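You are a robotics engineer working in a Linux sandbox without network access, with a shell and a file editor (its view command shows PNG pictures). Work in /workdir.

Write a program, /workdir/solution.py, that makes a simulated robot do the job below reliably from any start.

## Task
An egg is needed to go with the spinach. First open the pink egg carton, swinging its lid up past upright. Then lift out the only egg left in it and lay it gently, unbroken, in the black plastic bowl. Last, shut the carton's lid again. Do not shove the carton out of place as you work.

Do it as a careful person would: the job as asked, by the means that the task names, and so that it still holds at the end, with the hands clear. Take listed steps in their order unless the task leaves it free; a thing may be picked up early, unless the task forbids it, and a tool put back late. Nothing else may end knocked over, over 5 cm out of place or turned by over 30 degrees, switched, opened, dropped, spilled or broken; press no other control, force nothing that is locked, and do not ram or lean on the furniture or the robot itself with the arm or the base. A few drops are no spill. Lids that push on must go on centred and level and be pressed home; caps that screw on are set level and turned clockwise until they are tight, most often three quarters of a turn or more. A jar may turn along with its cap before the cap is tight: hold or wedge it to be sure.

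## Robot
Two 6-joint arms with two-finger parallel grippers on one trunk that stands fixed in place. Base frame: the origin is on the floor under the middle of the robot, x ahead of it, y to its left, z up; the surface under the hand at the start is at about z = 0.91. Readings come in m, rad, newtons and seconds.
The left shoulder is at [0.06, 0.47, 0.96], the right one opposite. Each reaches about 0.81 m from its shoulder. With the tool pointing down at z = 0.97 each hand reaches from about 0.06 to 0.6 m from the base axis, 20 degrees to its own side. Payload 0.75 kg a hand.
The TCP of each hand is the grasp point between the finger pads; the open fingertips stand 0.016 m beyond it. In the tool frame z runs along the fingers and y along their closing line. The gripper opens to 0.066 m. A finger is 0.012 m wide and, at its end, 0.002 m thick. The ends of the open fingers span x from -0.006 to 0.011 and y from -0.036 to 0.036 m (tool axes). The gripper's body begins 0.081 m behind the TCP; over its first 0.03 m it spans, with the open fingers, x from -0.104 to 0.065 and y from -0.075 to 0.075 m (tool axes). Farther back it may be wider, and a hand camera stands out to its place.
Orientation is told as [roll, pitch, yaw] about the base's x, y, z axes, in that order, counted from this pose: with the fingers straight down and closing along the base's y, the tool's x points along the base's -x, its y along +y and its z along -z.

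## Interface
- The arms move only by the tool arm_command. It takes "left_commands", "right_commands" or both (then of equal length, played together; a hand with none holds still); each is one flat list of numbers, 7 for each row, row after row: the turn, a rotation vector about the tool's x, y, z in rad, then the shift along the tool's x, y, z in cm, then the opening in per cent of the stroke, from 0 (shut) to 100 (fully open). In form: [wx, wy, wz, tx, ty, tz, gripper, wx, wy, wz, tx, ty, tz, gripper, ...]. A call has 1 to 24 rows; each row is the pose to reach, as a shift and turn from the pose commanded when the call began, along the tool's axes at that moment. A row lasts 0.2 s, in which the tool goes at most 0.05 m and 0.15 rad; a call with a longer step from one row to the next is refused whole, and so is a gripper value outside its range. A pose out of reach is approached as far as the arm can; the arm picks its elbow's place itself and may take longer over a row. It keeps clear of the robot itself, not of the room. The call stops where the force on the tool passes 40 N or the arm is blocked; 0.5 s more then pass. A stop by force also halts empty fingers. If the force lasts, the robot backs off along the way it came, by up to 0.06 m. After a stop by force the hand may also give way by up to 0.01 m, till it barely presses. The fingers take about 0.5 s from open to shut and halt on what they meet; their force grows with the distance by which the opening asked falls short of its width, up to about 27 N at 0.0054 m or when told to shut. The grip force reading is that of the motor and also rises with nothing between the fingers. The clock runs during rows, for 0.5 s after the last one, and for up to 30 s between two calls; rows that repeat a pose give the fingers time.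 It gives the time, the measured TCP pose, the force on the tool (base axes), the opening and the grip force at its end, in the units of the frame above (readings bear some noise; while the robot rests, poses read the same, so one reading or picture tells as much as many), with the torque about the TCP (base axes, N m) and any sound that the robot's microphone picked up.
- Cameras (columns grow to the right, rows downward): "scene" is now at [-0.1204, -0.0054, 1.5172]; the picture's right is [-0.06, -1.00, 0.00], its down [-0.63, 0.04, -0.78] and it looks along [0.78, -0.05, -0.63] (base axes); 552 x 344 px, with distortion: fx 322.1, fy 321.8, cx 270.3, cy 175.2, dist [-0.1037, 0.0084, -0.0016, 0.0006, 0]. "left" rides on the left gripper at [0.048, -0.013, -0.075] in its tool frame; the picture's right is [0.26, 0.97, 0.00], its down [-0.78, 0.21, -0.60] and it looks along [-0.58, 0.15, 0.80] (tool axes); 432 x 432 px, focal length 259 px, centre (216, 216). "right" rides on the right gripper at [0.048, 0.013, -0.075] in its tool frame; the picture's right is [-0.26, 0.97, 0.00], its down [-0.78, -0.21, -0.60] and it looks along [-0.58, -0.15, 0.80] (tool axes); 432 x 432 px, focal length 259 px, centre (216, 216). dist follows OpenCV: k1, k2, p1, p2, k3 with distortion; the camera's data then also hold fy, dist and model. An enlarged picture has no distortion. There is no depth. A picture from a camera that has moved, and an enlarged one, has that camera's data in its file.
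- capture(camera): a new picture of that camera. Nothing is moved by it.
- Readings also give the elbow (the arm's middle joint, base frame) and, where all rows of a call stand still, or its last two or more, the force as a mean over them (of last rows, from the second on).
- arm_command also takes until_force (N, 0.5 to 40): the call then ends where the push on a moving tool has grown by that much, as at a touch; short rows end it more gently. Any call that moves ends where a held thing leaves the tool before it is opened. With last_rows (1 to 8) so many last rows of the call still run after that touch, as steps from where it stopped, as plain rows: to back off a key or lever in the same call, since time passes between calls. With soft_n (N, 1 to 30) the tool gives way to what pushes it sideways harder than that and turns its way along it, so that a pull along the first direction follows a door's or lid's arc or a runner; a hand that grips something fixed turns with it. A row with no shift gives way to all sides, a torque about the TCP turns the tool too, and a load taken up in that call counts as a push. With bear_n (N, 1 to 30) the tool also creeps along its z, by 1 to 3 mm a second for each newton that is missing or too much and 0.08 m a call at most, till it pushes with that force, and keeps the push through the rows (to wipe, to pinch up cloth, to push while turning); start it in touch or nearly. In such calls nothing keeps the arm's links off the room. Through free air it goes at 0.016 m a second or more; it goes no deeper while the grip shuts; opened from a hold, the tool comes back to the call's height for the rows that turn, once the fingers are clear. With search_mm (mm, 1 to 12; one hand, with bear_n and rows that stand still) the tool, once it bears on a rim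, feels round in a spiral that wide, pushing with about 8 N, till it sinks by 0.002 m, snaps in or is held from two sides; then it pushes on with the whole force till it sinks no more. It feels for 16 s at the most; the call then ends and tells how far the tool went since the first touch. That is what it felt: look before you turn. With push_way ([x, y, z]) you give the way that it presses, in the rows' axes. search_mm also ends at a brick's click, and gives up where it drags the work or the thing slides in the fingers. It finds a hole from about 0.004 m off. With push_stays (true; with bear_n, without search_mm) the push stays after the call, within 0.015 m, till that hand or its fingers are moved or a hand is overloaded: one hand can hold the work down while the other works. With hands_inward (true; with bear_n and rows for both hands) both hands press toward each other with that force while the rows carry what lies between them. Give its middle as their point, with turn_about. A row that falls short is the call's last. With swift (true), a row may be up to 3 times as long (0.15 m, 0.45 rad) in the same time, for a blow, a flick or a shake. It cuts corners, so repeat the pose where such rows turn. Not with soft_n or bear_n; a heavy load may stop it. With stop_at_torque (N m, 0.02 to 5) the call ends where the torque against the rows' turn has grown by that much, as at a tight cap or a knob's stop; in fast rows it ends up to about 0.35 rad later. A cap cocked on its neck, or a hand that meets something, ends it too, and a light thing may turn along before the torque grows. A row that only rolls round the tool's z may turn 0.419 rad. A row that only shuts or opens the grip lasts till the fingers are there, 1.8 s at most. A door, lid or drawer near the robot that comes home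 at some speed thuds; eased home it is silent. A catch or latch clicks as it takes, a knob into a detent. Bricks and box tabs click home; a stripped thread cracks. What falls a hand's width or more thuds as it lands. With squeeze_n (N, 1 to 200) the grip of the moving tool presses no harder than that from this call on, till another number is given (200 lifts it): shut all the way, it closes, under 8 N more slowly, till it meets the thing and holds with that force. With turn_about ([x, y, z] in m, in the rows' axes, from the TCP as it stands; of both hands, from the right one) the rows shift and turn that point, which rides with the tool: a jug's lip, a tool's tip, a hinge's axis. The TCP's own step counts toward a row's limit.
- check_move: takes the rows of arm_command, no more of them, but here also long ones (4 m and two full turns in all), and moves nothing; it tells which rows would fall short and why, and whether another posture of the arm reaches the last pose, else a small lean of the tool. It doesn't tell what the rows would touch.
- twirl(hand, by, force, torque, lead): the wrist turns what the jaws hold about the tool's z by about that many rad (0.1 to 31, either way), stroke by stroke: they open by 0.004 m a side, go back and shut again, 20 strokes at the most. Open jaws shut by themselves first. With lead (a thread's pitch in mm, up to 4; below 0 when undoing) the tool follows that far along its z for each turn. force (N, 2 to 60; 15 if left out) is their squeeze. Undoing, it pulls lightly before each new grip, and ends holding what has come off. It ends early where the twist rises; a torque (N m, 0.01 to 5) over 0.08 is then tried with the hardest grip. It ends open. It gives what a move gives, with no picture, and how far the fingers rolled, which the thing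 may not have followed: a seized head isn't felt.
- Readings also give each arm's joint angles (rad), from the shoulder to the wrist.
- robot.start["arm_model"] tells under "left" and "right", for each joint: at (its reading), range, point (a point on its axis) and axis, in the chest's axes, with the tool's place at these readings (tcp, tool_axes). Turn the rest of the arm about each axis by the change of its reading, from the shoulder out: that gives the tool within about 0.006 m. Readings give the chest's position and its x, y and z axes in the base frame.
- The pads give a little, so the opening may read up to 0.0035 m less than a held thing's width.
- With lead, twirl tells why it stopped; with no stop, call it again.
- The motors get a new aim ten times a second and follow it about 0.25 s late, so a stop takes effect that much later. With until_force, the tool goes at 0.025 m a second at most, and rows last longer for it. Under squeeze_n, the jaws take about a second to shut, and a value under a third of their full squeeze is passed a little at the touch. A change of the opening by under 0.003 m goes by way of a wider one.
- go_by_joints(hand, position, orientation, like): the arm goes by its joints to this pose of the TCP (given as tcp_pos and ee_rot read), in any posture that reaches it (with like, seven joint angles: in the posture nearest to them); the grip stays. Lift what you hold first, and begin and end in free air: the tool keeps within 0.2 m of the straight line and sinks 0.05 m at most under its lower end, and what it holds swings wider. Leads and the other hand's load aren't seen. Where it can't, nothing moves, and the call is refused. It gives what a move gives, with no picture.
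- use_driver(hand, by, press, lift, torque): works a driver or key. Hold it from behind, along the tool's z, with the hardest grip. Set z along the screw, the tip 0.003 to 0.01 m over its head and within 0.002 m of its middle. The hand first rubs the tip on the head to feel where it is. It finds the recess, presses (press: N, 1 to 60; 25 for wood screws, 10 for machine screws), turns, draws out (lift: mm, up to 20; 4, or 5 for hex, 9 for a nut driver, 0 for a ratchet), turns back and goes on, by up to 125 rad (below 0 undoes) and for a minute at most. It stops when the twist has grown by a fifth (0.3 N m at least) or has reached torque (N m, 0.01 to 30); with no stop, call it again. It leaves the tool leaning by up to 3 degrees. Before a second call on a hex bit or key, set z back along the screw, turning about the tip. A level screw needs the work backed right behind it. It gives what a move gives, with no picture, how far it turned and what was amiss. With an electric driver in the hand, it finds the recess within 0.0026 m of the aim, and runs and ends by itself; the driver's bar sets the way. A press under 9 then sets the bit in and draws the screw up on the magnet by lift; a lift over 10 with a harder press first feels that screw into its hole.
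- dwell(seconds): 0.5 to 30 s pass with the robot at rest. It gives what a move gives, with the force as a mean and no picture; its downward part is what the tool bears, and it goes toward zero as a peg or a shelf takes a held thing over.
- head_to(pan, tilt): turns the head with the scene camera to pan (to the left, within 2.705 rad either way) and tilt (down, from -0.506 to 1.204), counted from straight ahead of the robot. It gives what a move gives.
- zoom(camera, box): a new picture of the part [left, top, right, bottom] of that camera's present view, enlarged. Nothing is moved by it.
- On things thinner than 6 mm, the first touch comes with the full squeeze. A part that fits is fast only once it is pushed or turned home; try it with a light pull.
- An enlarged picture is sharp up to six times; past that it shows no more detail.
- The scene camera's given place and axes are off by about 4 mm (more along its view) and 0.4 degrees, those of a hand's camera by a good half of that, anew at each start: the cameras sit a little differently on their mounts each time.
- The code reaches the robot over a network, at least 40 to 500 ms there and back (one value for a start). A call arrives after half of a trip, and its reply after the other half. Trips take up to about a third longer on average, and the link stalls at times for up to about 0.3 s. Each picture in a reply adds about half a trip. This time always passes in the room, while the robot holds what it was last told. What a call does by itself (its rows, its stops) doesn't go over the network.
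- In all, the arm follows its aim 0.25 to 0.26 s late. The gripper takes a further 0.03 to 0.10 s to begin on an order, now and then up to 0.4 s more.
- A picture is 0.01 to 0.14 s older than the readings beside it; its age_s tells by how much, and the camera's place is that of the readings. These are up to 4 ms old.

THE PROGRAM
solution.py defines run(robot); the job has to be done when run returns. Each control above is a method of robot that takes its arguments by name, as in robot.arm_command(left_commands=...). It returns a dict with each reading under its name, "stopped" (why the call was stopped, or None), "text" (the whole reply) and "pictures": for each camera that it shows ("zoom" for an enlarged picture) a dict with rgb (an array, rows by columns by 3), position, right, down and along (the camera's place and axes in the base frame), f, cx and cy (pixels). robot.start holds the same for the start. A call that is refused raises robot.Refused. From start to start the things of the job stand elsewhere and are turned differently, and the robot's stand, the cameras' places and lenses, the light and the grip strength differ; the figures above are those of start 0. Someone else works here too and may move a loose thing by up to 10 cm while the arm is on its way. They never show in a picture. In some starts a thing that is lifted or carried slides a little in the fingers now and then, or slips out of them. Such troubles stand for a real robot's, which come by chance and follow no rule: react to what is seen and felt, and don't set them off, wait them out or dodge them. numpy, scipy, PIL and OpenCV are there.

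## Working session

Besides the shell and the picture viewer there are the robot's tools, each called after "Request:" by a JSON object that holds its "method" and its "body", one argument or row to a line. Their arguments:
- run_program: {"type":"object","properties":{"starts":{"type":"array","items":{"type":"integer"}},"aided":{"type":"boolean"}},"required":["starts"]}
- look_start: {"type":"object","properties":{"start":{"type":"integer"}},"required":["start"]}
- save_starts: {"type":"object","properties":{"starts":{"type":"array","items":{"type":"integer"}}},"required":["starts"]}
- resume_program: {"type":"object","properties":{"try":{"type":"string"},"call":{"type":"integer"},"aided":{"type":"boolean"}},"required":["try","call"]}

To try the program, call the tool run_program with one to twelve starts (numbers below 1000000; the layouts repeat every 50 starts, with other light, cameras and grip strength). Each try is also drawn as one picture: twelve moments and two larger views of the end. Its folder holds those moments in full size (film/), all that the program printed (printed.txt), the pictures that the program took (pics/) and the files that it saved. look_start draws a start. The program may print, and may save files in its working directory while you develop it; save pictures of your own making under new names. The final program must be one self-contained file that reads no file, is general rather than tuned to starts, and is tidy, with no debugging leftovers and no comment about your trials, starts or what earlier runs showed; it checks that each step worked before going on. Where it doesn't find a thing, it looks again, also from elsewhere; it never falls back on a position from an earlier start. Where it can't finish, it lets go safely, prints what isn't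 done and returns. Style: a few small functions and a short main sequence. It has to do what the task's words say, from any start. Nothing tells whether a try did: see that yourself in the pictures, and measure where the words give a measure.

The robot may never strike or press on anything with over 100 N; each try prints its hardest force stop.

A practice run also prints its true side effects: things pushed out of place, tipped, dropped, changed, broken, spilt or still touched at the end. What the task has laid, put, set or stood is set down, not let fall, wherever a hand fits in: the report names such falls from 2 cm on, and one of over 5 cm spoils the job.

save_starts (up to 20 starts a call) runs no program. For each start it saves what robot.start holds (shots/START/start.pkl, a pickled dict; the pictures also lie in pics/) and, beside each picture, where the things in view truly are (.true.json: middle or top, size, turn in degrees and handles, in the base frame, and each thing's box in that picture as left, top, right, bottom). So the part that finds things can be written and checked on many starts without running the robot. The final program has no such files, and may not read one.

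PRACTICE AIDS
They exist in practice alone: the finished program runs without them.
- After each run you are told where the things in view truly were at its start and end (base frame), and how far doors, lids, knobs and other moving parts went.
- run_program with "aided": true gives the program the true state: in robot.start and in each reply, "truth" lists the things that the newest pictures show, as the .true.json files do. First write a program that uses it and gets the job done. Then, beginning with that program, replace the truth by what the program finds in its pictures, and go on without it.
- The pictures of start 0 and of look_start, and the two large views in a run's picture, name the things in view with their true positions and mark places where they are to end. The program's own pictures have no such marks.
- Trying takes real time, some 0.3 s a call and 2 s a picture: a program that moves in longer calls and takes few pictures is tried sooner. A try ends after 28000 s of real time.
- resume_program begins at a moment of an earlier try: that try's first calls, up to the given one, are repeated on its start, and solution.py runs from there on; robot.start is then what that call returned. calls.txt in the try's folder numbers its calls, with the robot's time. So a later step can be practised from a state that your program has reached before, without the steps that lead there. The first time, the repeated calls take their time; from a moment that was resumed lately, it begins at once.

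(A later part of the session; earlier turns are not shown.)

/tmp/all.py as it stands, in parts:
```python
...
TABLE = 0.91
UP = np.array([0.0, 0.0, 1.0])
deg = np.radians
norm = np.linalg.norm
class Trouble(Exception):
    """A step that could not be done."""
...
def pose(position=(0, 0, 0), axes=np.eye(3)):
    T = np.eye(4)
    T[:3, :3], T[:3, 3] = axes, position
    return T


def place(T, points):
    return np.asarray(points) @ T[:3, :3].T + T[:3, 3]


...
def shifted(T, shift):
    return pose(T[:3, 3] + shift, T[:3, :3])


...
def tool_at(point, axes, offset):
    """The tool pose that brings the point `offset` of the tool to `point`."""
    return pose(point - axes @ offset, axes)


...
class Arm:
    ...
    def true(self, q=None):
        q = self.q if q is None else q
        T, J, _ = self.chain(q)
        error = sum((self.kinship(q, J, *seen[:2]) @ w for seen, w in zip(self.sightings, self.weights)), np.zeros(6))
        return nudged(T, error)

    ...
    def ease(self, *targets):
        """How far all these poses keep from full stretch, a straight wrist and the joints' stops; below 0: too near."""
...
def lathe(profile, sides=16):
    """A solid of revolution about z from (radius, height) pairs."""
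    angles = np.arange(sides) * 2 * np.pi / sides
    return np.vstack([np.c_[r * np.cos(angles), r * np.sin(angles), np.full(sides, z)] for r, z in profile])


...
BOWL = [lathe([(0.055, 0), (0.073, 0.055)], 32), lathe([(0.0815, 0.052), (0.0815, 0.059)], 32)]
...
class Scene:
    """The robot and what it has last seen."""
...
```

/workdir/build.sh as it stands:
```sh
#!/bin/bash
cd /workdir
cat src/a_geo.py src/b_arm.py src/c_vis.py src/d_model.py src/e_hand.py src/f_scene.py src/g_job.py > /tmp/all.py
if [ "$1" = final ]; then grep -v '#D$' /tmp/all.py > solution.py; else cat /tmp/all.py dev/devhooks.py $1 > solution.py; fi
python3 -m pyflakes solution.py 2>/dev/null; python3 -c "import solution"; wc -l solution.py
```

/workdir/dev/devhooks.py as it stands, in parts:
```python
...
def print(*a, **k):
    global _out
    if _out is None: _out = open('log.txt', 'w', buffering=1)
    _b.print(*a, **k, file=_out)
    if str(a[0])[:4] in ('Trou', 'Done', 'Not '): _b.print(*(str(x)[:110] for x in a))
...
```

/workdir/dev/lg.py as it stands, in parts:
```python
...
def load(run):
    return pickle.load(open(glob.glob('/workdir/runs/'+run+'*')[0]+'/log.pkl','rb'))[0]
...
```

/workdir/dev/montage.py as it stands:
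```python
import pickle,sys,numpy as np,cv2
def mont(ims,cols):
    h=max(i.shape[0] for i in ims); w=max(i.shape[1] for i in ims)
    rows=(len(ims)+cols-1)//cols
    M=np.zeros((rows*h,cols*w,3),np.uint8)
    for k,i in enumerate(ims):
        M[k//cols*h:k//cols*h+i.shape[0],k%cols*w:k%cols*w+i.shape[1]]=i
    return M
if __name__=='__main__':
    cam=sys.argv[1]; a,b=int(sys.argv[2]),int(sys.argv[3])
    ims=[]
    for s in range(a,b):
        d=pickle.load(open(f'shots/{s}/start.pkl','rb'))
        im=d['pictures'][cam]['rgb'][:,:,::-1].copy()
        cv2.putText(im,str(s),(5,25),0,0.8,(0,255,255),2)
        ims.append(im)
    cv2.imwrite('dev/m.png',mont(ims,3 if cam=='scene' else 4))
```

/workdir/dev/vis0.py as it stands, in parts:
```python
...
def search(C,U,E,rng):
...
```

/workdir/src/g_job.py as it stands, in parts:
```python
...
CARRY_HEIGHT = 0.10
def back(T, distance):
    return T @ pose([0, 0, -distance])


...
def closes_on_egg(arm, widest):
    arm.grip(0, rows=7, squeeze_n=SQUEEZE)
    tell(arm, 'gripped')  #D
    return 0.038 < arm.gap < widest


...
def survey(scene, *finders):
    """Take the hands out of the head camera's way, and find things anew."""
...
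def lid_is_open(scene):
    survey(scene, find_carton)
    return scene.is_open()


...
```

View /workdir/runs/033_start10027/film.png

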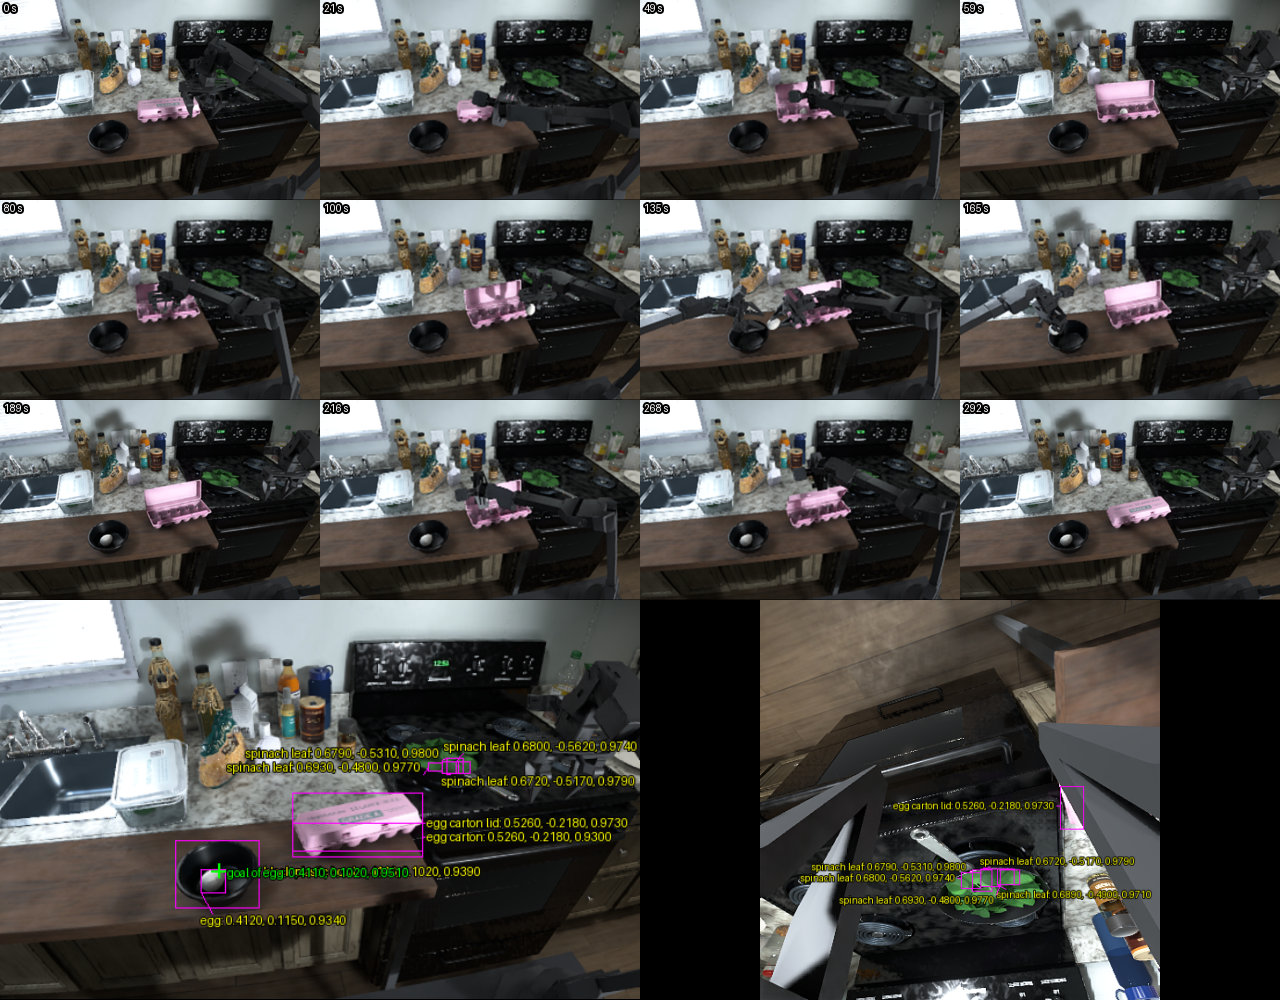

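```bash
cd /workdir && python3 - <<'E'
import glob,re
rows=[]
for d in sorted(glob.glob('runs/0[23]*')):
    try: L=open(d+'/log.txt').read().splitlines()
    except Exception: continue
    for k,l in enumerate(L):
        if 'gripped' in l and 'tip-egg' in L[k-1]:
            g=float(re.search(r'gap (\S+)',l).group(1))
            nxt=[re.search(r'gap (\S+)',m).group(1) for m in L[k+1:k+8] if 'carried' in m or 'gripped' in m][:2]
            rows.append((g,d[5:],L[k-1].strip(),nxt))
rows.sort()
print(len(rows),[r[0] for r in rows])
for r in rows:
    if r[0]>0.0414 or r[0]<0.039: print(r)
E
grep -n "def carry" -A16 src/g_job.py; grep -n "def survey" -A12 src/g_job.py;  grep -n "for _ in range(3)" -A16 src/g_job.py
```

```text
54 [0.0387, 0.0388, 0.039, 0.0391, 0.0391, 0.0391, 0.0391, 0.0391, 0.0391, 0.0392, 0.0392, 0.0392, 0.0392, 0.0393, 0.0393, 0.0393, 0.0393, 0.0393, 0.0394, 0.0401, 0.0403, 0.0404, 0.0404, 0.0405, 0.0405, 0.0405, 0.0406, 0.0406, 0.0406, 0.0406, 0.0406, 0.0407, 0.0407, 0.0407, 0.0407, 0.0407, 0.0407, 0.0408, 0.0408, 0.0408, 0.0409, 0.0409, 0.0409, 0.0409, 0.041, 0.0423, 0.0427, 0.0427, 0.0438, 0.0442, 0.0442, 0.0449, 0.045, 0.0454]
(0.0387, '024_start108', 'tip-egg [4.1 0.7 1.7]', ['0.0387', '0.0387'])
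(0.0388, '027_start108', 'tip-egg [3.3 2.  2.2]', ['0.0388', '0.0388'])
(0.0423, '020_start0', 'tip-egg [-0.3  1.1  0.4]', ['0.0407', '0.0402'])
(0.0427, '029_start167', 'tip-egg [ 2.5 -0.9 -0.8]', ['0.0397', '0.0397'])
(0.0427, '033_start30003', 'tip-egg [ 0.  -0.9 -0.9]', ['0.0411', '0.0411'])
(0.0438, '020_start19', 'tip-egg [1.1 0.8 1.4]', ['0.0407', '0.0407'])
(0.0442, '022_start67', 'tip-egg [ 3.7 -0.5  2.7]', ['0.0099'])
(0.0442, '024_start113', 'tip-egg [ 0.5 -1.1  0.8]', ['0.0392', '0.0392'])
(0.0449, '033_start10027', 'tip-egg [ 1.6 -2.1  0.2]', ['0.0403', '0.04'])
(0.045, '032_start6276', 'tip-egg [ 4.7 -2.2 -0.3]', ['0.0391', '0.0391'])
(0.0454, '032_start21', 'tip-egg [ 3.1  0.4 -0.6]', ['0.0401'])
145:def carry(scene, *targets, speed=0.012, within=None):
146-    """Move the hand that holds the egg, and feel that the egg is still there."""
147-    arm = scene.holder
148-    try:
149-        arm.go(*targets, speed=speed, within=within)
150-    finally:
151-        tell(arm, 'carried')  #D
152-        scene.egg = arm.true() @ scene.held
153-        if arm.reply["stopped"]:
154-            arm.grip(0, rows=7, squeeze_n=SQUEEZE)
155-        if arm.gap < 0.03:
156-            scene.holder = None
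157-            raise Trouble("the egg slipped out of the fingers")
158-
159-
160-def pick_egg(scene):
161-    """Pinch the egg across its girth, with the hand clear of the lid, and lift it.
265:def survey(scene, *finders):
266-    """Take the hands out of the head camera's way, and find things anew."""
267-    for arm in scene.arms:
268-        if arm is not scene.holder:
269-            park(arm)
270-    if scene.holder:
271-        aside = np.array([scene.carton[0, 3] - 0.12, 0.42 * scene.holder.sign, TABLE + CARRY_HEIGHT + 0.02])
272-        carry(scene, tool_at(aside, tool_axes(0, deg(20)), scene.held[:3, 3]))
273-    scene.find(*finders)
274-
275-
276-def lid_is_open(scene):
277-    survey(scene, find_carton)
186:    for _ in range(3):
187-        arm.go(back(at, 0.015), speed=0.008, within=0.002)
188-        arm.grip(100 * (0.047 if in_tray else 0.056) / STROKE)
189-        arm.go(at, speed=0.003)
190-        print('      tip-egg', ((place(arm.true(), TIP) - centre) * 1000).round(1))  #D
191-        if closes_on_egg(arm, 0.045):
192-            note_held(scene, arm)
193-            carry(scene, shifted(arm.true(), 0.005 * UP), speed=0.001)      # lets a finger slip off the cell's wall
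194-            return carry(scene, lifted, speed=0.008)
195-        at = shifted(at, 0.003 * UP * np.sign(arm.gap - 0.041))
196-        arm.grip(100)
197-    raise Trouble("the fingers do not close on the egg")
198-
199-
200-def hand_over(scene):
201-    """Pass the egg to the other hand, low over the worktop, the two jaws crosswise."""
202-    giver = scene.holder
```

```bash
cd /workdir && python3 - <<'E'
import sys; sys.path.insert(0,'dev'); from ed import *
sub('src/g_job.py', "closes_on_egg(arm, 0.045):", "closes_on_egg(arm, 0.043):      # any wider, and a cell's wall is pinched with it")
sub('src/g_job.py', """        aside = np.array([scene.carton[0, 3] - 0.12, 0.42 * scene.holder.sign, TABLE + CARRY_HEIGHT + 0.02])
        carry(scene, tool_at(aside,""", """        low_by = max(0, TABLE + CARRY_HEIGHT - scene.egg[2, 3])
        risen = shifted(back(scene.holder.true(), 0.3 * low_by), 0.8 * low_by * UP)
        aside = np.array([scene.carton[0, 3] - 0.12, 0.42 * scene.holder.sign, TABLE + CARRY_HEIGHT + 0.02])
        carry(scene, risen, tool_at(aside,""")
E
cat > dev/stop.py <<'E'

_carry, _todo = carry, {0.001, 0.003}
def carry(scene, *targets, speed=0.012, within=None):
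    _carry(scene, *targets, speed=speed, within=within)
    if speed in _todo:
        _todo.discard(speed)
        raise Trouble('made-up stop at speed %s' % speed)
E
./build.sh dev/stop.py
```

```text
1134 solution.pyTraceback (most recent call last):
  File "<stdin>", line 2, in <module>
  File "/workdir/dev/ed.py", line 2, in sub
    p='/workdir/src/'+p; s=open(p).read()
                           ~~~~^^^
FileNotFoundError: [Errno 2] No such file or directory: '/workdir/src/src/g_job.py'
```

Request:
{"method": "run_program", "body": {
  "starts": [10027,1028,5221,86],
  "aided": true
}}

```text
start 10027: the program ran to its end; ended at 323 s after 128 calls; force stops 0; side effects: egg carton was pushed out of place; egg bowl was pushed out of place; picture: runs/034_start10027/film.png
truly, at the start (base frame, m): egg carton lid middle [0.553, -0.17, 0.979], turned to 6.8 degrees (shut 0.0, open 165.0); black plastic bowl middle [0.411, 0.102, 0.939], turned -96.0 degrees; egg carton middle [0.55, -0.17, 0.93], turned -90.0 degrees
truly, at the end (base frame, m): egg carton lid middle [0.523, -0.219, 0.973], turned to -0.0 degrees (shut 0.0, open 165.0); egg middle [0.414, 0.25, 0.934], turned -118.0 degrees; black plastic bowl middle [0.413, 0.24, 0.939], turned -92.0 degrees; egg carton middle [0.523, -0.219, 0.93], turned -80.0 degrees; spinach leaf middle [0.672, -0.517, 0.979], turned 10.0 degrees; spinach leaf middle [0.679, -0.531, 0.98], turned -169.0 degrees; spinach leaf middle [0.68, -0.562, 0.974], turned -140.0 degrees; spinach leaf middle [0.689, -0.49, 0.971], turned -47.0 degrees; spinach leaf middle [0.693, -0.48, 0.977], turned -42.0 degrees
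truly, parts that move: egg carton lid turns from 0 (shut) to 165 (open) degrees: 6.8 at the start, -0 to 105 on the way, -0 at the end; seasoning jar flip lid turns from 0 (shut) to 150 (open) degrees: -0 at the start, -0 to -0 on the way, -0 at the end
Trouble: made-up stop at speed 0.001
Trouble: made-up stop at speed 0.003
Done: the egg lies in the bowl and the carton is shut.

start 1028: the program ran to its end; ended at 309 s after 131 calls; force stops 0; side effects: egg bowl was pushed out of place; picture: runs/034_start1028/film.png
truly, at the start (base frame, m): egg carton lid middle [0.603, -0.17, 0.979], turned to 6.8 degrees (shut 0.0, open 165.0); black plastic bowl middle [0.508, 0.18, 0.939], turned 150.0 degrees
truly, at the end (base frame, m): egg carton lid middle [0.58, -0.216, 0.973], turned to -0.0 degrees (shut 0.0, open 165.0); egg middle [0.503, 0.254, 0.933], turned -94.0 degrees; black plastic bowl middle [0.501, 0.265, 0.939], turned 164.0 degrees
truly, parts that move: egg carton lid turns from 0 (shut) to 165 (open) degrees: 6.8 at the start, -0 to 103.6 on the way, -0 at the end; seasoning jar flip lid turns from 0 (shut) to 150 (open) degrees: -0 at the start, -0 to -0 on the way, -0 at the end
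Trouble: made-up stop at speed 0.001
Trouble: made-up stop at speed 0.003
Done: the egg lies in the bowl and the carton is shut.

start 5221: the program ran to its end; ended at 262 s after 113 calls; force stops 0; side effects: egg carton was pushed out of place; picture: runs/034_start5221/film.png
truly, at the start (base frame, m): egg carton lid middle [0.453, -0.02, 0.979], turned to 6.8 degrees (shut 0.0, open 165.0); egg middle [0.426, 0.004, 0.945], turned -140.0 degrees; black plastic bowl middle [0.345, 0.277, 0.939], turned -171.0 degrees; egg carton middle [0.45, -0.02, 0.93], turned -90.0 degrees; spinach leaf middle [0.593, -0.33, 0.977], turned -42.0 degrees; spinach leaf middle [0.572, -0.367, 0.979], turned 10.0 degrees; spinach leaf middle [0.589, -0.34, 0.971], turned -47.0 degrees; spinach leaf middle [0.617, -0.309, 0.973], turned 107.0 degrees; spinach leaf middle [0.618, -0.315, 0.975], turned 104.0 degrees; spinach leaf middle [0.579, -0.381, 0.98], turned -169.0 degrees
truly, at the end (base frame, m): egg carton lid middle [0.418, 0.066, 0.973], turned to -0.0 degrees (shut 0.0, open 165.0); egg middle [0.359, 0.282, 0.934], turned -145.0 degrees; black plastic bowl middle [0.336, 0.302, 0.939], turned -172.0 degrees; spinach leaf middle [0.58, -0.412, 0.974], turned -140.0 degrees; spinach leaf middle [0.579, -0.381, 0.98], turned -169.0 degrees; spinach leaf middle [0.572, -0.367, 0.979], turned 10.0 degrees; spinach leaf middle [0.604, -0.44, 0.972], turned -126.0 degrees; spinach leaf middle [0.612, -0.436, 0.973], turned -133.0 degrees; spinach leaf middle [0.589, -0.34, 0.971], turned -47.0 degrees; spinach leaf middle [0.593, -0.33, 0.977], turned -42.0 degrees; spinach leaf middle [0.596, 0.472, 0.918], turned -69.0 degrees; spinach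 leaf middle [0.635, -0.4, 0.987], turned 29.0 degrees; spinach leaf middle [0.636, -0.397, 0.982], turned 121.0 degrees; spinach leaf middle [0.6, -0.323, 0.964], turned 161.0 degrees; spinach leaf middle [0.636, -0.382, 0.98], turned -57.0 degrees; spinach leaf middle [0.644, -0.455, 0.967], turned 107.0 degrees
truly, parts that move: egg carton lid turns from 0 (shut) to 165 (open) degrees: 6.8 at the start, -0 to 105.4 on the way, -0 at the end; seasoning jar flip lid turns from 0 (shut) to 150 (open) degrees: -0 at the start, -0 to -0 on the way, -0 at the end
Trouble: made-up stop at speed 0.001
Trouble: made-up stop at speed 0.003
Done: the egg lies in the bowl and the carton is shut.

start 86: the program ran to its end; ended at 324 s after 147 calls; force stops 0; side effects: egg bowl was pushed out of place; picture: runs/034_start86/film.png
truly, at the start (base frame, m): egg carton lid middle [0.503, -0.22, 0.979], turned to 6.8 degrees (shut 0.0, open 165.0); black plastic bowl middle [0.351, -0.043, 0.939], turned -173.0 degrees; egg carton middle [0.5, -0.22, 0.93], turned -90.0 degrees
truly, at the end (base frame, m): egg carton lid middle [0.5, -0.249, 0.973], turned to -0.0 degrees (shut 0.0, open 165.0); egg middle [0.364, -0.162, 0.934], turned 24.0 degrees; black plastic bowl middle [0.355, -0.151, 0.939], turned -169.0 degrees; egg carton middle [0.5, -0.249, 0.93], turned -82.0 degrees; spinach leaf middle [0.622, -0.567, 0.979], turned 10.0 degrees; spinach leaf middle [0.629, -0.58, 0.98], turned -169.0 degrees; spinach leaf middle [0.639, -0.54, 0.971], turned -47.0 degrees; spinach leaf middle [0.643, -0.529, 0.977], turned -42.0 degrees; spinach leaf middle [0.63, -0.612, 0.974], turned -140.0 degrees; spinach leaf middle [0.667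, -0.508, 0.973], turned 107.0 degrees; spinach leaf middle [0.668, -0.515, 0.975], turned 104.0 degrees; spinach leaf middle [0.642, -0.624, 0.967], turned -154.0 degrees; spinach leaf middle [0.654, -0.64, 0.972], turned -126.0 degrees; spinach leaf middle [0.679, -0.564, 0.971], turned -22.0 degrees; spinach leaf middle [0.662, -0.636, 0.973], turned -133.0 degrees; spinach leaf middle [0.686, -0.597, 0.982], turned 121.0 degrees
truly, parts that move: egg carton lid turns from 0 (shut) to 165 (open) degrees: 6.8 at the start, -0 to 104.9 on the way, -0 at the end; seasoning jar flip lid turns from 0 (shut) to 150 (open) degrees: -0 at the start, -0 to -0 on the way, -0 at the end
Trouble: made-up stop at speed 0.001
Trouble: made-up stop at speed 0.003
Done: the egg lies in the bowl and the carton is shut.
```

```bash
cd /workdir && python3 dev/su.py 034
```

```text
034_start10027 | ct open+0,+0 grip+2,+0 grip-24,-49 pinc-24,-49 turn-27,-49 pres-27,-49 | lid 104.0 104.6 60.0 -0.0 | gap 0.0404 0.0404 | F22 str0.550 | ease r0.36 r0.29 r0.61 l0.51 l0.74 r0.33 r0.29 | c0.73 | e0.76 | b0.88 | fc0.73 fb0.66 fe2.13/0.32/0.88 | lay 0.935@103
034_start1028 | ct open+0,+0 grip+1,+1 grip-21,-49 pinc-19,-48 turn-20,-46 pres-20,-46 | lid 103.1 98.0 58.8 -0.0 | gap 0.0392 0.0425 | F23 str0.561 | ease r0.28 r0.3 r0.58 l0.54 l0.57 r0.32 r0.3 | c0.73 | e0.82 | b0.92 | fc0.85 fb0.72 fe2.22/0.13/0.99 | lay 0.936@108
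034_start5221 | ct open+1,+0 grip+0,+0 pinc-27,+90 turn-32,+87 pres-32,+86 | lid 104.8 105.1 59.2 -0.0 | gap 0.0404 | F19 str0.558 | ease r0.61 l0.32 l0.76 l0.76 l0.44 l0.53 | c0.76 | e1.00 | b0.94 | fc0.89 fb0.61 fe2.17/0.24/1.17 | lay 0.941@15
034_start86 | ct open+1,+0 grip+1,+0 pinc-12,-37 turn-7,-31 pinc-14,-34 turn-12,-34 pres+0,-29 | lid 104.5 104.7 70.6 50.2 60.2 -0.0 | gap 0.0433 | F22 str0.534 | ease r0.34 r0.68 r0.35 r0.75 r0.31 r0.27 r0.25 | c0.73 | e1.00 | b0.91 | fc0.29 fb0.55 fe1.97/0.15/1.59 | lay 0.941@8
```

```bash
cd /workdir && python3 - <<'E'
import sys; sys.path.insert(0,'dev'); from ed import *
sub('g_job.py', "closes_on_egg(arm, 0.045):", "closes_on_egg(arm, 0.043):       # any wider, and a cell's wall is pinched with it")
sub('g_job.py', """        aside = np.array([scene.carton[0, 3] - 0.12, 0.42 * scene.holder.sign, TABLE + CARRY_HEIGHT + 0.02])
        carry(scene, tool_at(aside,""", """        low_by = max(0, TABLE + CARRY_HEIGHT - scene.egg[2, 3])
        risen = shifted(back(scene.holder.true(), 0.3 * low_by), 0.8 * low_by * UP)
        aside = np.array([scene.carton[0, 3] - 0.12, 0.42 * scene.holder.sign, TABLE + CARRY_HEIGHT + 0.02])
        carry(scene, risen, tool_at(aside,""")
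E
./build.sh dev/stop.py && grep -n "risen\|0.043" solution.py; sed -n '/saved shut_lid6/,$p' runs/034_start86/log.txt | grep -v '^        ~' | cut -c1-210
```

```text
1136 solution.py
942:        if closes_on_egg(arm, 0.043):       # any wider, and a cell's wall is pinched with it
1023:        risen = shifted(back(scene.holder.true(), 0.3 * low_by), 0.8 * low_by * UP)
1025:        carry(scene, risen, tool_at(aside, tool_axes(0, deg(20)), scene.held[:3, 3]))
saved shut_lid6 171.0
   plan pinch the lid right 0.31 [ 0.472 -0.17   1.038] [0.96 0.13 0.26]
  [24] carton right sh 0.73 r [0.2 0.6 0.5] t [-1.1 -0.9 -1.1] ex [106.2] sd [5.  3.9 3.6]
  [25] carton right sh 1.00 r [-0.1  1.   0.2] t [-0.9 -0.7  0.4] ex [105.7] sd [8.  8.8 4. ]
     pinched r t 208.1 [ 0.5496 -0.1584  1.0522] j5 0.57 str 0.467 F 5 gap 0.0012 7.1 | lid 104.7 ct [0.488, -0.257, 0.931] -82.0 egg [0.325, -0.231, 0.934] 89 bowl [0.353, -0.219, 0.939] 
     turned r t 213.3 [ 0.4702 -0.171   1.0621] j5 1.31 str 0.355 F 22 gap 0.0012 6.8 | lid 70.8 ct [0.493, -0.251, 0.942] -81.0 egg [0.379, -0.207, 0.941] 91 bowl [0.35, -0.221, 0.949] 
     let go r t 215.1 [ 0.47   -0.171   1.0628] j5 1.31 str 0.355 F 20 gap 0.066 0.2 | lid 70.6 ct [0.483, -0.255, 0.93] -75.0 egg [0.379, -0.207, 0.94] 90 bowl [0.351, -0.221, 0.949] 
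     clear r t 217.9 [ 0.4088 -0.178   1.1241] j5 1.29 str 0.329 F 12 gap 0.066 0.0 | lid 70.6 ct [0.483, -0.255, 0.93] -75.0 egg [0.33, -0.212, 0.934] 83 bowl [0.304, -0.231, 0.939] 
  [26] find carton sh 0.84 [ 0.4808 -0.2611] [15.3 71.6] 0.0025
saved shut_lid5 227.5
   plan pinch the lid right 0.27 [ 0.476 -0.238  1.038] [0.93 0.25 0.26]
  [27] carton right sh 0.96 r [0.4 0.5 0.8] t [-2.8  1.2  2.3] ex [71.3] sd [ 9.1 10.7  5.3]
  [28] carton right sh 0.98 r [0.3 0.9 0.9] t [-4.5  1.3  0.5] ex [70.9] sd [ 7.1 11.2  3.1]
     pinched r t 264.0 [ 0.491  -0.2334  1.0454] j5 0.97 str 0.308 F 8 gap 0.0013 5.7 | lid 50.2 ct [0.486, -0.254, 0.946] -76.0 egg [0.362, -0.217, 0.943] 27 bowl [0.342, -0.192, 0.953] 
     turned r t 266.8 [ 0.4753 -0.2379  1.0402] j5 1.27 str 0.293 F 9 gap 0.0013 5.8 | lid 60.9 ct [0.488, -0.254, 0.931] -77.0 egg [0.363, -0.209, 0.945] 5 bowl [0.348, -0.191, 0.968] 
     let go r t 269.2 [ 0.4751 -0.2375  1.0397] j5 1.27 str 0.293 F 2 gap 0.0657 0.1 | lid 60.2 ct [0.488, -0.254, 0.93] -77.0 egg [0.363, -0.208, 0.944] 5 bowl [0.349, -0.19, 0.968] 
     clear r t 272.2 [ 0.4169 -0.2506  1.103 ] j5 1.13 str 0.257 F 12 gap 0.0657 0.0 | lid 60.2 ct [0.499, -0.249, 0.93] -82.0 egg [0.385, -0.16, 0.937] 71 bowl [0.355, -0.151, 0.939] 
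  [29] find carton sh 0.75 [ 0.4965 -0.2554] [ 8.2 60.7] 0.0005
saved shut_lid4 282.9
   plan press the lid right 0.25 [ 0.473 -0.235  1.014] [ 0.78  0.11 -0.62]
  [30] carton right sh 0.88 r [0.1 0.4 0.5] t [-0.2 -3.8  0.6] ex [60.] sd [4.2 1.6 3.4]
     pressed r t 311.6 [ 0.474  -0.236   1.0166] j5 0.51 str 0.378 F 10 gap 0.065 0.0 | lid -0.0 ct [0.5, -0.249, 0.93] -82.0 egg [0.364, -0.162, 0.934] 91 bowl [0.355, -0.151, 0.939] 
  [31] find carton sh 0.81 [ 0.4978 -0.2553] [ 7.8 -0.4] 0.0001
Done: the egg lies in the bowl and the carton is shut.
```

```bash
cd /workdir && cat dev/t_reach.py | head -50; ls shots | head -60 | tr '\n' ' '; grep -n "def reach_for_lid" -A12 src/g_job.py; grep -n "def choose" -A16 src/g_job.py
```

```text
import sys,pickle; sys.path.insert(0,'/workdir/dev')
from lg import *
from multiprocessing import Pool
class R: pass
class Stop(Exception): pass
r=R(); r.start=pickle.load(open('/workdir/shots/0/start.pkl','rb'))
def ch(plans,task):
    best=(-1,'-')
    for p in plans:
        e=p[0].ease(*p[1]); best=max(best,(e,p[0].side[0]))
        if e>.25: break
    raise Stop('%s%2.0f'%(best[1],best[0]*100) if best[0]>0 else '---')
S.choose=ch
def one(a):
    s=Scene(r); s.carton=pose([*a,TABLE]); o=[]
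    s.egg=s.carton@pose([-.024,.024,EGG_IN_CELL]); s.held=pose([0,0,.015])
    for f,lid in ((open_lid,6.8),(pick_egg,105),(hand_over,105),(turn_lid_down,105),(press_lid,62)):
        s.lid=deg(lid); s.holder=s.arms[1] if f is hand_over else None
        try: f(s)
        except Stop as e: o.append(str(e))
    return ' '.join(o)
if __name__=='__main__':
    Y=(-.32,-.27,-.17,-.07,.03,.13)
    with Pool(2) as p:
        for x in (.35,.4,.5,.6,.65,.7): print(x,' | '.join(p.map(one,[(x,y) for y in Y])))
    s=Scene(r)
    for x in (.25,.3,.4,.5,.55,.6,.65): print(x,[('%.2f'%max(a.ease(*P) for arm in s.arms for a,P in laying_plans(arm,pose([0,0,.005]),np.array([x,y,TABLE])))) for y in (-.05,0,.05,.1,.2,.3,.45)])
0 1 10 100 101 102 103 104 105 106 107 108 109 11 110 111 112 113 114 115 116 117 118 12 13 14 15 16 17 18 19 2 3 4 5 6 65 7 8 9 52:def reach_for_lid(scene, arc_at, task):
53-    """Choose the arm and the place along the lid for arc_at(arm, y), and sight the carton from above."""
54-    arm, arc = choose(((arm, arc_at(arm, y * arm.sign)) for arm in nearest_first(scene, scene.carton)
55-                       for y in (0.09, 0.12, 0.02, -0.02, -0.09)), task)
56-    if arm.astray or not arm.sightings:
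57-        axes = scene.carton[:3, :3] @ tool_axes(0, deg(35))
58-        arm.swing(arm.solve(tool_at(place(scene.carton, [0, 0, 0.05]), axes, [0, 0, 0.18])))
59-        scene.sight_carton(arm, wide=True)
60-    return arm, arc
61-
62-
63-def open_lid(scene):
64-    """Slip the lower finger of the open hand under the lid's lip and swing the lid up."""
14:def choose(plans, task):
15-    """The first of these (arm, tool poses, ...) that its arm does with ease, else the easiest."""
16-    best, most = None, 0.0
17-    for plan in plans:
18-        ease = plan[0].ease(*plan[1])
19-        if ease > most:
20-            best, most = plan, ease
21-        if ease > 0.25:
22-            break
23-    if best is None:
24-        raise Trouble(f"no arm can reach to {task}")
25-    print('   plan', task, best[0].side, round(most, 2), best[1][-1][:3, 3].round(3), best[1][-1][:3, 2].round(2))  #D
26-    return best
27-
28-
29-def nearest_first(scene, thing):
30-    return sorted(scene.arms, key=lambda arm: norm(arm.shoulder - thing[:3, 3]))
```

Request:
{"method": "run_program", "body": {
  "starts": [10027,1028,5221,86],
  "aided": true
}}

```text
start 10027: the program ran to its end; ended at 339 s after 136 calls; force stops 0; side effects: none; picture: runs/035_start10027/film.png
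truly, at the start (base frame, m): egg carton lid middle [0.553, -0.17, 0.979], turned to 6.8 degrees (shut 0.0, open 165.0); black plastic bowl middle [0.411, 0.102, 0.939], turned -96.0 degrees; egg carton middle [0.55, -0.17, 0.93], turned -90.0 degrees
truly, at the end (base frame, m): egg carton lid middle [0.549, -0.17, 0.973], turned to -0.0 degrees (shut 0.0, open 165.0); egg middle [0.416, 0.111, 0.934], turned -129.0 degrees; black plastic bowl middle [0.411, 0.102, 0.939], turned -96.0 degrees; spinach leaf middle [0.672, -0.517, 0.979], turned 10.0 degrees; spinach leaf middle [0.679, -0.531, 0.98], turned -169.0 degrees; spinach leaf middle [0.68, -0.562, 0.974], turned -140.0 degrees; spinach leaf middle [0.689, -0.49, 0.971], turned -47.0 degrees; spinach leaf middle [0.693, -0.48, 0.977], turned -42.0 degrees
truly, parts that move: egg carton lid turns from 0 (shut) to 165 (open) degrees: 6.8 at the start, -0 to 105.1 on the way, -0 at the end; seasoning jar flip lid turns from 0 (shut) to 150 (open) degrees: -0 at the start, -0 to -0 on the way, -0 at the end
Trouble: made-up stop at speed 0.001
Trouble: made-up stop at speed 0.003
Done: the egg lies in the bowl and the carton is shut.

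start 1028: the program ran to its end; ended at 326 s after 140 calls; force stops 0; side effects: none; picture: runs/035_start1028/film.png
truly, at the start (base frame, m): egg carton lid middle [0.603, -0.17, 0.979], turned to 6.8 degrees (shut 0.0, open 165.0); black plastic bowl middle [0.508, 0.18, 0.939], turned 150.0 degrees
truly, at the end (base frame, m): egg carton lid middle [0.599, -0.169, 0.973], turned to -0.0 degrees (shut 0.0, open 165.0); egg middle [0.513, 0.18, 0.934], turned -100.0 degrees; black plastic bowl middle [0.508, 0.18, 0.939], turned 150.0 degrees
truly, parts that move: egg carton lid turns from 0 (shut) to 165 (open) degrees: 6.8 at the start, -0 to 103.1 on the way, -0 at the end; seasoning jar flip lid turns from 0 (shut) to 150 (open) degrees: -0 at the start, -0 to -0 on the way, -0 at the end
Trouble: made-up stop at speed 0.001
Trouble: made-up stop at speed 0.003
Done: the egg lies in the bowl and the carton is shut.

start 5221: the program ran to its end; ended at 261 s after 113 calls; force stops 0; side effects: none; picture: runs/035_start5221/film.png
truly, at the start (base frame, m): egg carton lid middle [0.453, -0.02, 0.979], turned to 6.8 degrees (shut 0.0, open 165.0); egg middle [0.426, 0.004, 0.945], turned -140.0 degrees; black plastic bowl middle [0.345, 0.277, 0.939], turned -171.0 degrees; egg carton middle [0.45, -0.02, 0.93], turned -90.0 degrees; spinach leaf middle [0.593, -0.33, 0.977], turned -42.0 degrees; spinach leaf middle [0.572, -0.367, 0.979], turned 10.0 degrees; spinach leaf middle [0.589, -0.34, 0.971], turned -47.0 degrees; spinach leaf middle [0.617, -0.309, 0.973], turned 107.0 degrees; spinach leaf middle [0.618, -0.315, 0.975], turned 104.0 degrees; spinach leaf middle [0.579, -0.381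, 0.98], turned -169.0 degrees
truly, at the end (base frame, m): egg carton lid middle [0.45, -0.021, 0.973], turned to -0.0 degrees (shut 0.0, open 165.0); egg middle [0.379, 0.265, 0.935], turned -111.0 degrees; black plastic bowl middle [0.349, 0.275, 0.939], turned -171.0 degrees; spinach leaf middle [0.58, -0.412, 0.974], turned -140.0 degrees; spinach leaf middle [0.579, -0.381, 0.98], turned -169.0 degrees; spinach leaf middle [0.572, -0.367, 0.979], turned 10.0 degrees; spinach leaf middle [0.604, -0.44, 0.972], turned -126.0 degrees; spinach leaf middle [0.612, -0.436, 0.973], turned -133.0 degrees; spinach leaf middle [0.589, -0.34, 0.971], turned -47.0 degrees; spinach leaf middle [0.593, -0.33, 0.977], turned -42.0 degrees; spinach leaf middle [0.635, -0.4, 0.987], turned 29.0 degrees; spinach leaf middle [0.636, -0.397, 0.982], turned 121.0 degrees; spinach leaf middle [0.6, -0.323, 0.964], turned 161.0 degrees; spinach leaf middle [0.596, 0.472, 0.918], turned -69.0 degrees; spinach leaf middle [0.636, -0.382, 0.98], turned -57.0 degrees; spinach leaf middle [0.644, -0.455, 0.967], turned 107.0 degrees
truly, parts that move: egg carton lid turns from 0 (shut) to 165 (open) degrees: 6.8 at the start, -0 to 104.7 on the way, -0 at the end; seasoning jar flip lid turns from 0 (shut) to 150 (open) degrees: -0 at the start, -0 to -0 on the way, -0 at the end
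Trouble: made-up stop at speed 0.001
Trouble: made-up stop at speed 0.003
Done: the egg lies in the bowl and the carton is shut.

start 86: the program ran to its end; ended at 259 s after 114 calls; force stops 0; side effects: none; picture: runs/035_start86/film.png
truly, at the start (base frame, m): egg carton lid middle [0.503, -0.22, 0.979], turned to 6.8 degrees (shut 0.0, open 165.0); black plastic bowl middle [0.351, -0.043, 0.939], turned -173.0 degrees; egg carton middle [0.5, -0.22, 0.93], turned -90.0 degrees
truly, at the end (base frame, m): egg carton lid middle [0.5, -0.22, 0.973], turned to -0.0 degrees (shut 0.0, open 165.0); egg middle [0.349, -0.029, 0.94], turned -99.0 degrees; black plastic bowl middle [0.351, -0.043, 0.939], turned -173.0 degrees; spinach leaf middle [0.622, -0.567, 0.979], turned 10.0 degrees; spinach leaf middle [0.629, -0.58, 0.98], turned -169.0 degrees; spinach leaf middle [0.639, -0.54, 0.971], turned -47.0 degrees; spinach leaf middle [0.643, -0.529, 0.977], turned -42.0 degrees; egg carton middle [0.5, -0.22, 0.93], turned -89.0 degrees; spinach leaf middle [0.63, -0.612, 0.974], turned -140.0 degrees; spinach leaf middle [0.667, -0.508, 0.973], turned 107.0 degrees; spinach leaf middle [0.668, -0.515, 0.975], turned 104.0 degrees; spinach leaf middle [0.642, -0.624, 0.967], turned -154.0 degrees; spinach leaf middle [0.654, -0.64, 0.972], turned -126.0 degrees; spinach leaf middle [0.679, -0.564, 0.971], turned -22.0 degrees; spinach leaf middle [0.662, -0.636, 0.973], turned -133.0 degrees; spinach leaf middle [0.686, -0.597, 0.982], turned 121.0 degrees
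truly, parts that move: egg carton lid turns from 0 (shut) to 165 (open) degrees: 6.8 at the start, -0 to 104.8 on the way, -0 at the end; seasoning jar flip lid turns from 0 (shut) to 150 (open) degrees: -0 at the start, -0 to -0 on the way, -0 at the end
Trouble: made-up stop at speed 0.001
Trouble: made-up stop at speed 0.003
Done: the egg lies in the bowl and the carton is shut.
```

```bash
cd /workdir && ./build.sh >/dev/null && cat > dev/t_clear.py <<'E'
import sys,pickle,json,glob; sys.path.insert(0,'/workdir/dev')
from lg import *
class R: pass
class Stop(Exception): pass
r=R(); r.start=pickle.load(open('/workdir/shots/0/start.pkl','rb'))
L={}
for k in range(20):
    T={t['name']:t for t in json.load(open(glob.glob(f'/workdir/shots/{k}/pics/*scene*.true.json')[0]))}
    try: L[k]=(np.round(np.array(T['egg carton lid']['centre'][:2])-[.003,0],2),T['black plastic bowl']['centre'][:2])
    except KeyError: print('miss',k)
L.update({20:((.5,-.12),(.445,.135)),21:((.45,-.02),(.345,.277)),22:((.5,-.12),(.529,.131)),25:((.45,-.22),(.388,.117)),27:((.55,-.17),(.411,.102)),35:((.55,-.22),(.468,.036)),36:((.5,-.22),(.351,-.043))})
def gap(T,bowl):
    p=place(np.linalg.inv(T),lathe([(.0815,.059)],32)+bowl)
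    d=np.abs(p-[-.0195,0,-.19])-[.0845,.075,.11]
    return (norm(np.maximum(d,0),axis=1)+np.minimum(d.max(1),0)).min()
def ch(plans,task):
    out=[]
    for p in plans:
        out.append((p[0].side[0],p[0].ease(*p[1]),p[1]))
    raise Stop(out)
S.choose=ch
cache={}
def plans(c):
    if c not in cache:
        s=Scene(r); s.carton=pose([*c,TABLE]); o=[]
        for f,lid in ((open_lid,6.8),(turn_lid_down,105),(press_lid,62)):
            s.lid=deg(lid)
            try: f(s)
            except Stop as e: o.append(e.args[0])
        cache[c]=o
    return cache[c]
if __name__=='__main__':
  rng=np.random.default_rng(0)
  for k,(c,b) in L.items():
    o=[]
    for P in plans(tuple(c)):
        i=next((i for i,p in enumerate(P) if p[1]>.25),None)
        if i is None: i=int(np.argmax([p[1] for p in P]))
        g=lambda p,b: min(gap(T,np.r_[b,TABLE]) for T in p[2][::3]+p[2][-1:])
        moved=[b+0.1*np.array([np.cos(a),np.sin(a)]) for a in np.arange(12)*np.pi/6]
        moved=[m for m in moved if not(abs(m[0]-c[0])<.053+.08 and abs(m[1]-c[1])<.148+.08)]
        hit=[m for m in moved if g(P[i],m)<0]
        alt=sum(any(p[1]>0 and g(p,m)>0 for p in P) for m in hit)
        o.append(f'{P[i][0]}{i} {g(P[i],b)*1000:4.0f} hit {len(hit)}/{len(moved)} alt {alt}')
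    print(k,tuple(map(float,c)),b,' | '.join(o))
  print([[f'{p[0]}{p[1]:.2f}' for p in P] for P in plans((.5,-.22))])
E
python3 dev/t_clear.py
```

```text
Traceback (most recent call last):
  File "/workdir/dev/t_clear.py", line 8, in <module>
    T={t['name']:t for t in json.load(open(glob.glob(f'/workdir/shots/{k}/pics/*scene*.true.json')[0]))}
       ~^^^^^^^^
TypeError: string indices must be integers, not 'str'
```

```bash
cd /workdir && python3 -c "
import json,glob
d=json.load(open(glob.glob('shots/0/pics/*scene*.true.json')[0])); print(list(d)); print(str(d)[:400])"
```

```text
['time_s', 'things']
{'time_s': 0.0, 'things': [{'name': 'egg carton lid', 'centre': [0.453, -0.17, 0.979], 'handles': [[0.4, -0.17, 0.966]], 'moves': 'turns', 'axis': [0.0, 1.0, 0.0], 'pivot': [0.503, -0.17, 0.95], 'now': 6.8, 'shut_open': [0.0, 165.0], 'box': [262, 186, 385, 224]}, {'name': 'black plastic bowl', 'centre': [0.338, 0.123, 0.939], 'size': [0.152, 0.148, 0.059], 'yaw': -74.0, 'tilt': 0, 'foot_top_z': [0
```

```bash
cd /workdir && sed -i "s/\[0\]))}/[0]))['things']}/" dev/t_clear.py && python3 dev/t_clear.py
```

```text
0 (0.45, -0.17) [0.338, 0.123] r0  196 hit 0/10 alt 0 | r0  194 hit 0/10 alt 0 | r0  198 hit 0/10 alt 0
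1 (0.5, -0.17) [0.358, 0.136] r0  207 hit 0/11 alt 0 | r0  207 hit 0/11 alt 0 | r0  211 hit 0/11 alt 0
2 (0.45, -0.02) [0.379, 0.365] r0  290 hit 0/12 alt 0 | r0  286 hit 0/12 alt 0 | r0  293 hit 0/12 alt 0
3 (0.45, -0.17) [0.363, 0.105] r0  182 hit 0/9 alt 0 | r0  176 hit 0/9 alt 0 | r0  183 hit 0/9 alt 0
4 (0.5, -0.12) [0.463, 0.244] r0  268 hit 0/12 alt 0 | r0  266 hit 0/12 alt 0 | r0  279 hit 0/12 alt 0
5 (0.45, -0.02) [0.339, 0.225] r0  149 hit 0/9 alt 0 | r0  146 hit 0/9 alt 0 | r0  152 hit 0/9 alt 0
6 (0.5, -0.17) [0.404, 0.124] r0  199 hit 0/10 alt 0 | r0  195 hit 0/10 alt 0 | r0  201 hit 0/10 alt 0
7 (0.5, -0.17) [0.429, 0.169] r0  245 hit 0/12 alt 0 | r0  240 hit 0/12 alt 0 | r0  248 hit 0/12 alt 0
8 (0.65, -0.22) [0.5, 0.108] r2  159 hit 0/12 alt 0 | r2  159 hit 0/12 alt 0 | r1  262 hit 0/12 alt 0
9 (0.5, -0.22) [0.375, 0.136] r2  188 hit 0/12 alt 0 | r2  187 hit 0/12 alt 0 | r0  260 hit 0/12 alt 0
10 (0.45, -0.02) [0.388, 0.377] r0  302 hit 0/12 alt 0 | r0  298 hit 0/12 alt 0 | r0  306 hit 0/12 alt 0
11 (0.6, -0.17) [0.49, 0.187] r2  191 hit 0/12 alt 0 | r2  188 hit 0/12 alt 0 | r0  261 hit 0/12 alt 0
12 (0.5, -0.12) [0.506, 0.139] r0  164 hit 0/7 alt 0 | r0  168 hit 0/7 alt 0 | r0  196 hit 0/7 alt 0
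13 (0.6, -0.17) [0.539, 0.202] r2  208 hit 0/12 alt 0 | r2  203 hit 0/12 alt 0 | r0  282 hit 0/12 alt 0
14 (0.6, -0.17) [0.488, 0.216] r2  219 hit 0/12 alt 0 | r2  217 hit 0/12 alt 0 | r0  290 hit 0/12 alt 0
15 (0.5, -0.22) [0.397, 0.172] r2  226 hit 0/12 alt 0 | r2  223 hit 0/12 alt 0 | r0  297 hit 0/12 alt 0
16 (0.45, -0.17) [0.339, 0.1] r0  173 hit 0/9 alt 0 | r0  171 hit 0/9 alt 0 | r0  176 hit 0/9 alt 0
17 (0.6, -0.17) [0.532, 0.157] r2  165 hit 0/11 alt 0 | r2  158 hit 0/11 alt 0 | r0  237 hit 0/11 alt 0
18 (0.45, -0.02) [0.336, 0.237] r0  160 hit 0/9 alt 0 | r0  158 hit 0/9 alt 0 | r0  163 hit 0/9 alt 0
19 (0.5, -0.17) [0.376, 0.101] r0  173 hit 0/9 alt 0 | r0  172 hit 0/9 alt 0 | r0  176 hit 0/9 alt 0
20 (0.5, -0.12) (0.445, 0.135) r0  162 hit 0/8 alt 0 | r0  156 hit 0/8 alt 0 | r0  172 hit 0/8 alt 0
21 (0.45, -0.02) (0.345, 0.277) r0  201 hit 0/10 alt 0 | r0  198 hit 0/10 alt 0 | r0  203 hit 0/10 alt 0
22 (0.5, -0.12) (0.529, 0.131) r0  158 hit 0/7 alt 0 | r0  167 hit 0/7 alt 0 | r0  197 hit 0/7 alt 0
25 (0.45, -0.22) (0.388, 0.117) r0  243 hit 0/12 alt 0 | r2  168 hit 0/12 alt 0 | r0  248 hit 0/12 alt 0
27 (0.55, -0.17) (0.411, 0.102) r2  103 hit 0/10 alt 0 | r2  103 hit 0/10 alt 0 | r0  177 hit 0/10 alt 0
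35 (0.55, -0.22) (0.468, 0.036) r2   97 hit 0/8 alt 0 | r2   87 hit 0/8 alt 0 | r2  101 hit 0/8 alt 0
36 (0.5, -0.22) (0.351, -0.043) r2    8 hit 3/8 alt 3 | r2    8 hit 3/8 alt 3 | r0   87 hit 0/8 alt 0
[['r0.22', 'r0.16', 'r0.34', 'r0.40', 'r0.51', 'l-1.00', 'l-1.00', 'l-1.00', 'l-1.00', 'l-1.00'], ['r0.18', 'r0.11', 'r0.33', 'r0.40', 'r0.53', 'l-1.00', 'l-1.00', 'l-1.00', 'l-1.00', 'l-1.00'], ['r0.27', 'r0.21', 'r0.42', 'r0.49', 'r0.46', 'l-1.00', 'l-1.00', 'l-1.00', 'l-1.00', 'l-1.00']]
```

```bash
cd /workdir && python3 - <<'E'
import sys; sys.path.insert(0,'dev'); from ed import *
sub('g_job.py', '''def choose(plans, task):
    """The first of these (arm, tool poses, ...) that its arm does with ease, else the easiest."""
    best, most = None, 0.0
    for plan in plans:
        ease = plan[0].ease(*plan[1])
''', '''def room(poses, points):
    """How far the hand's body and wrist keep from the points in these tool poses."""
    local = np.vstack([place(np.linalg.inv(T), points) for T in poses])
    return np.max(np.abs(local - [-0.02, 0, -0.19]) - [0.085, 0.075, 0.11], 1).min(initial=1.0)


def choose(plans, task, avoid=np.zeros((0, 3))):
    """The first of these (arm, tool poses, ...) that is done with ease and room to spare, else the easiest."""
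    best, most = None, 0.0
    for plan in plans:
        ease = min(plan[0].ease(*plan[1]), 0.05 + 5 * room(plan[1], avoid))
''')
sub('g_job.py', "for y in (0.09, 0.12, 0.02, -0.02, -0.09)), task)", "for y in (0.09, 0.12, 0.02, -0.02, -0.09)), task, BOWL[1] + scene.bowl)")
sub('g_job.py', '''def lid_is_open(scene):
    survey(scene, find_carton)''', '''def lid_is_open(scene):
    survey(scene, find_carton, find_bowl)''')
E
./build.sh
```

```text
1135 solution.py
```

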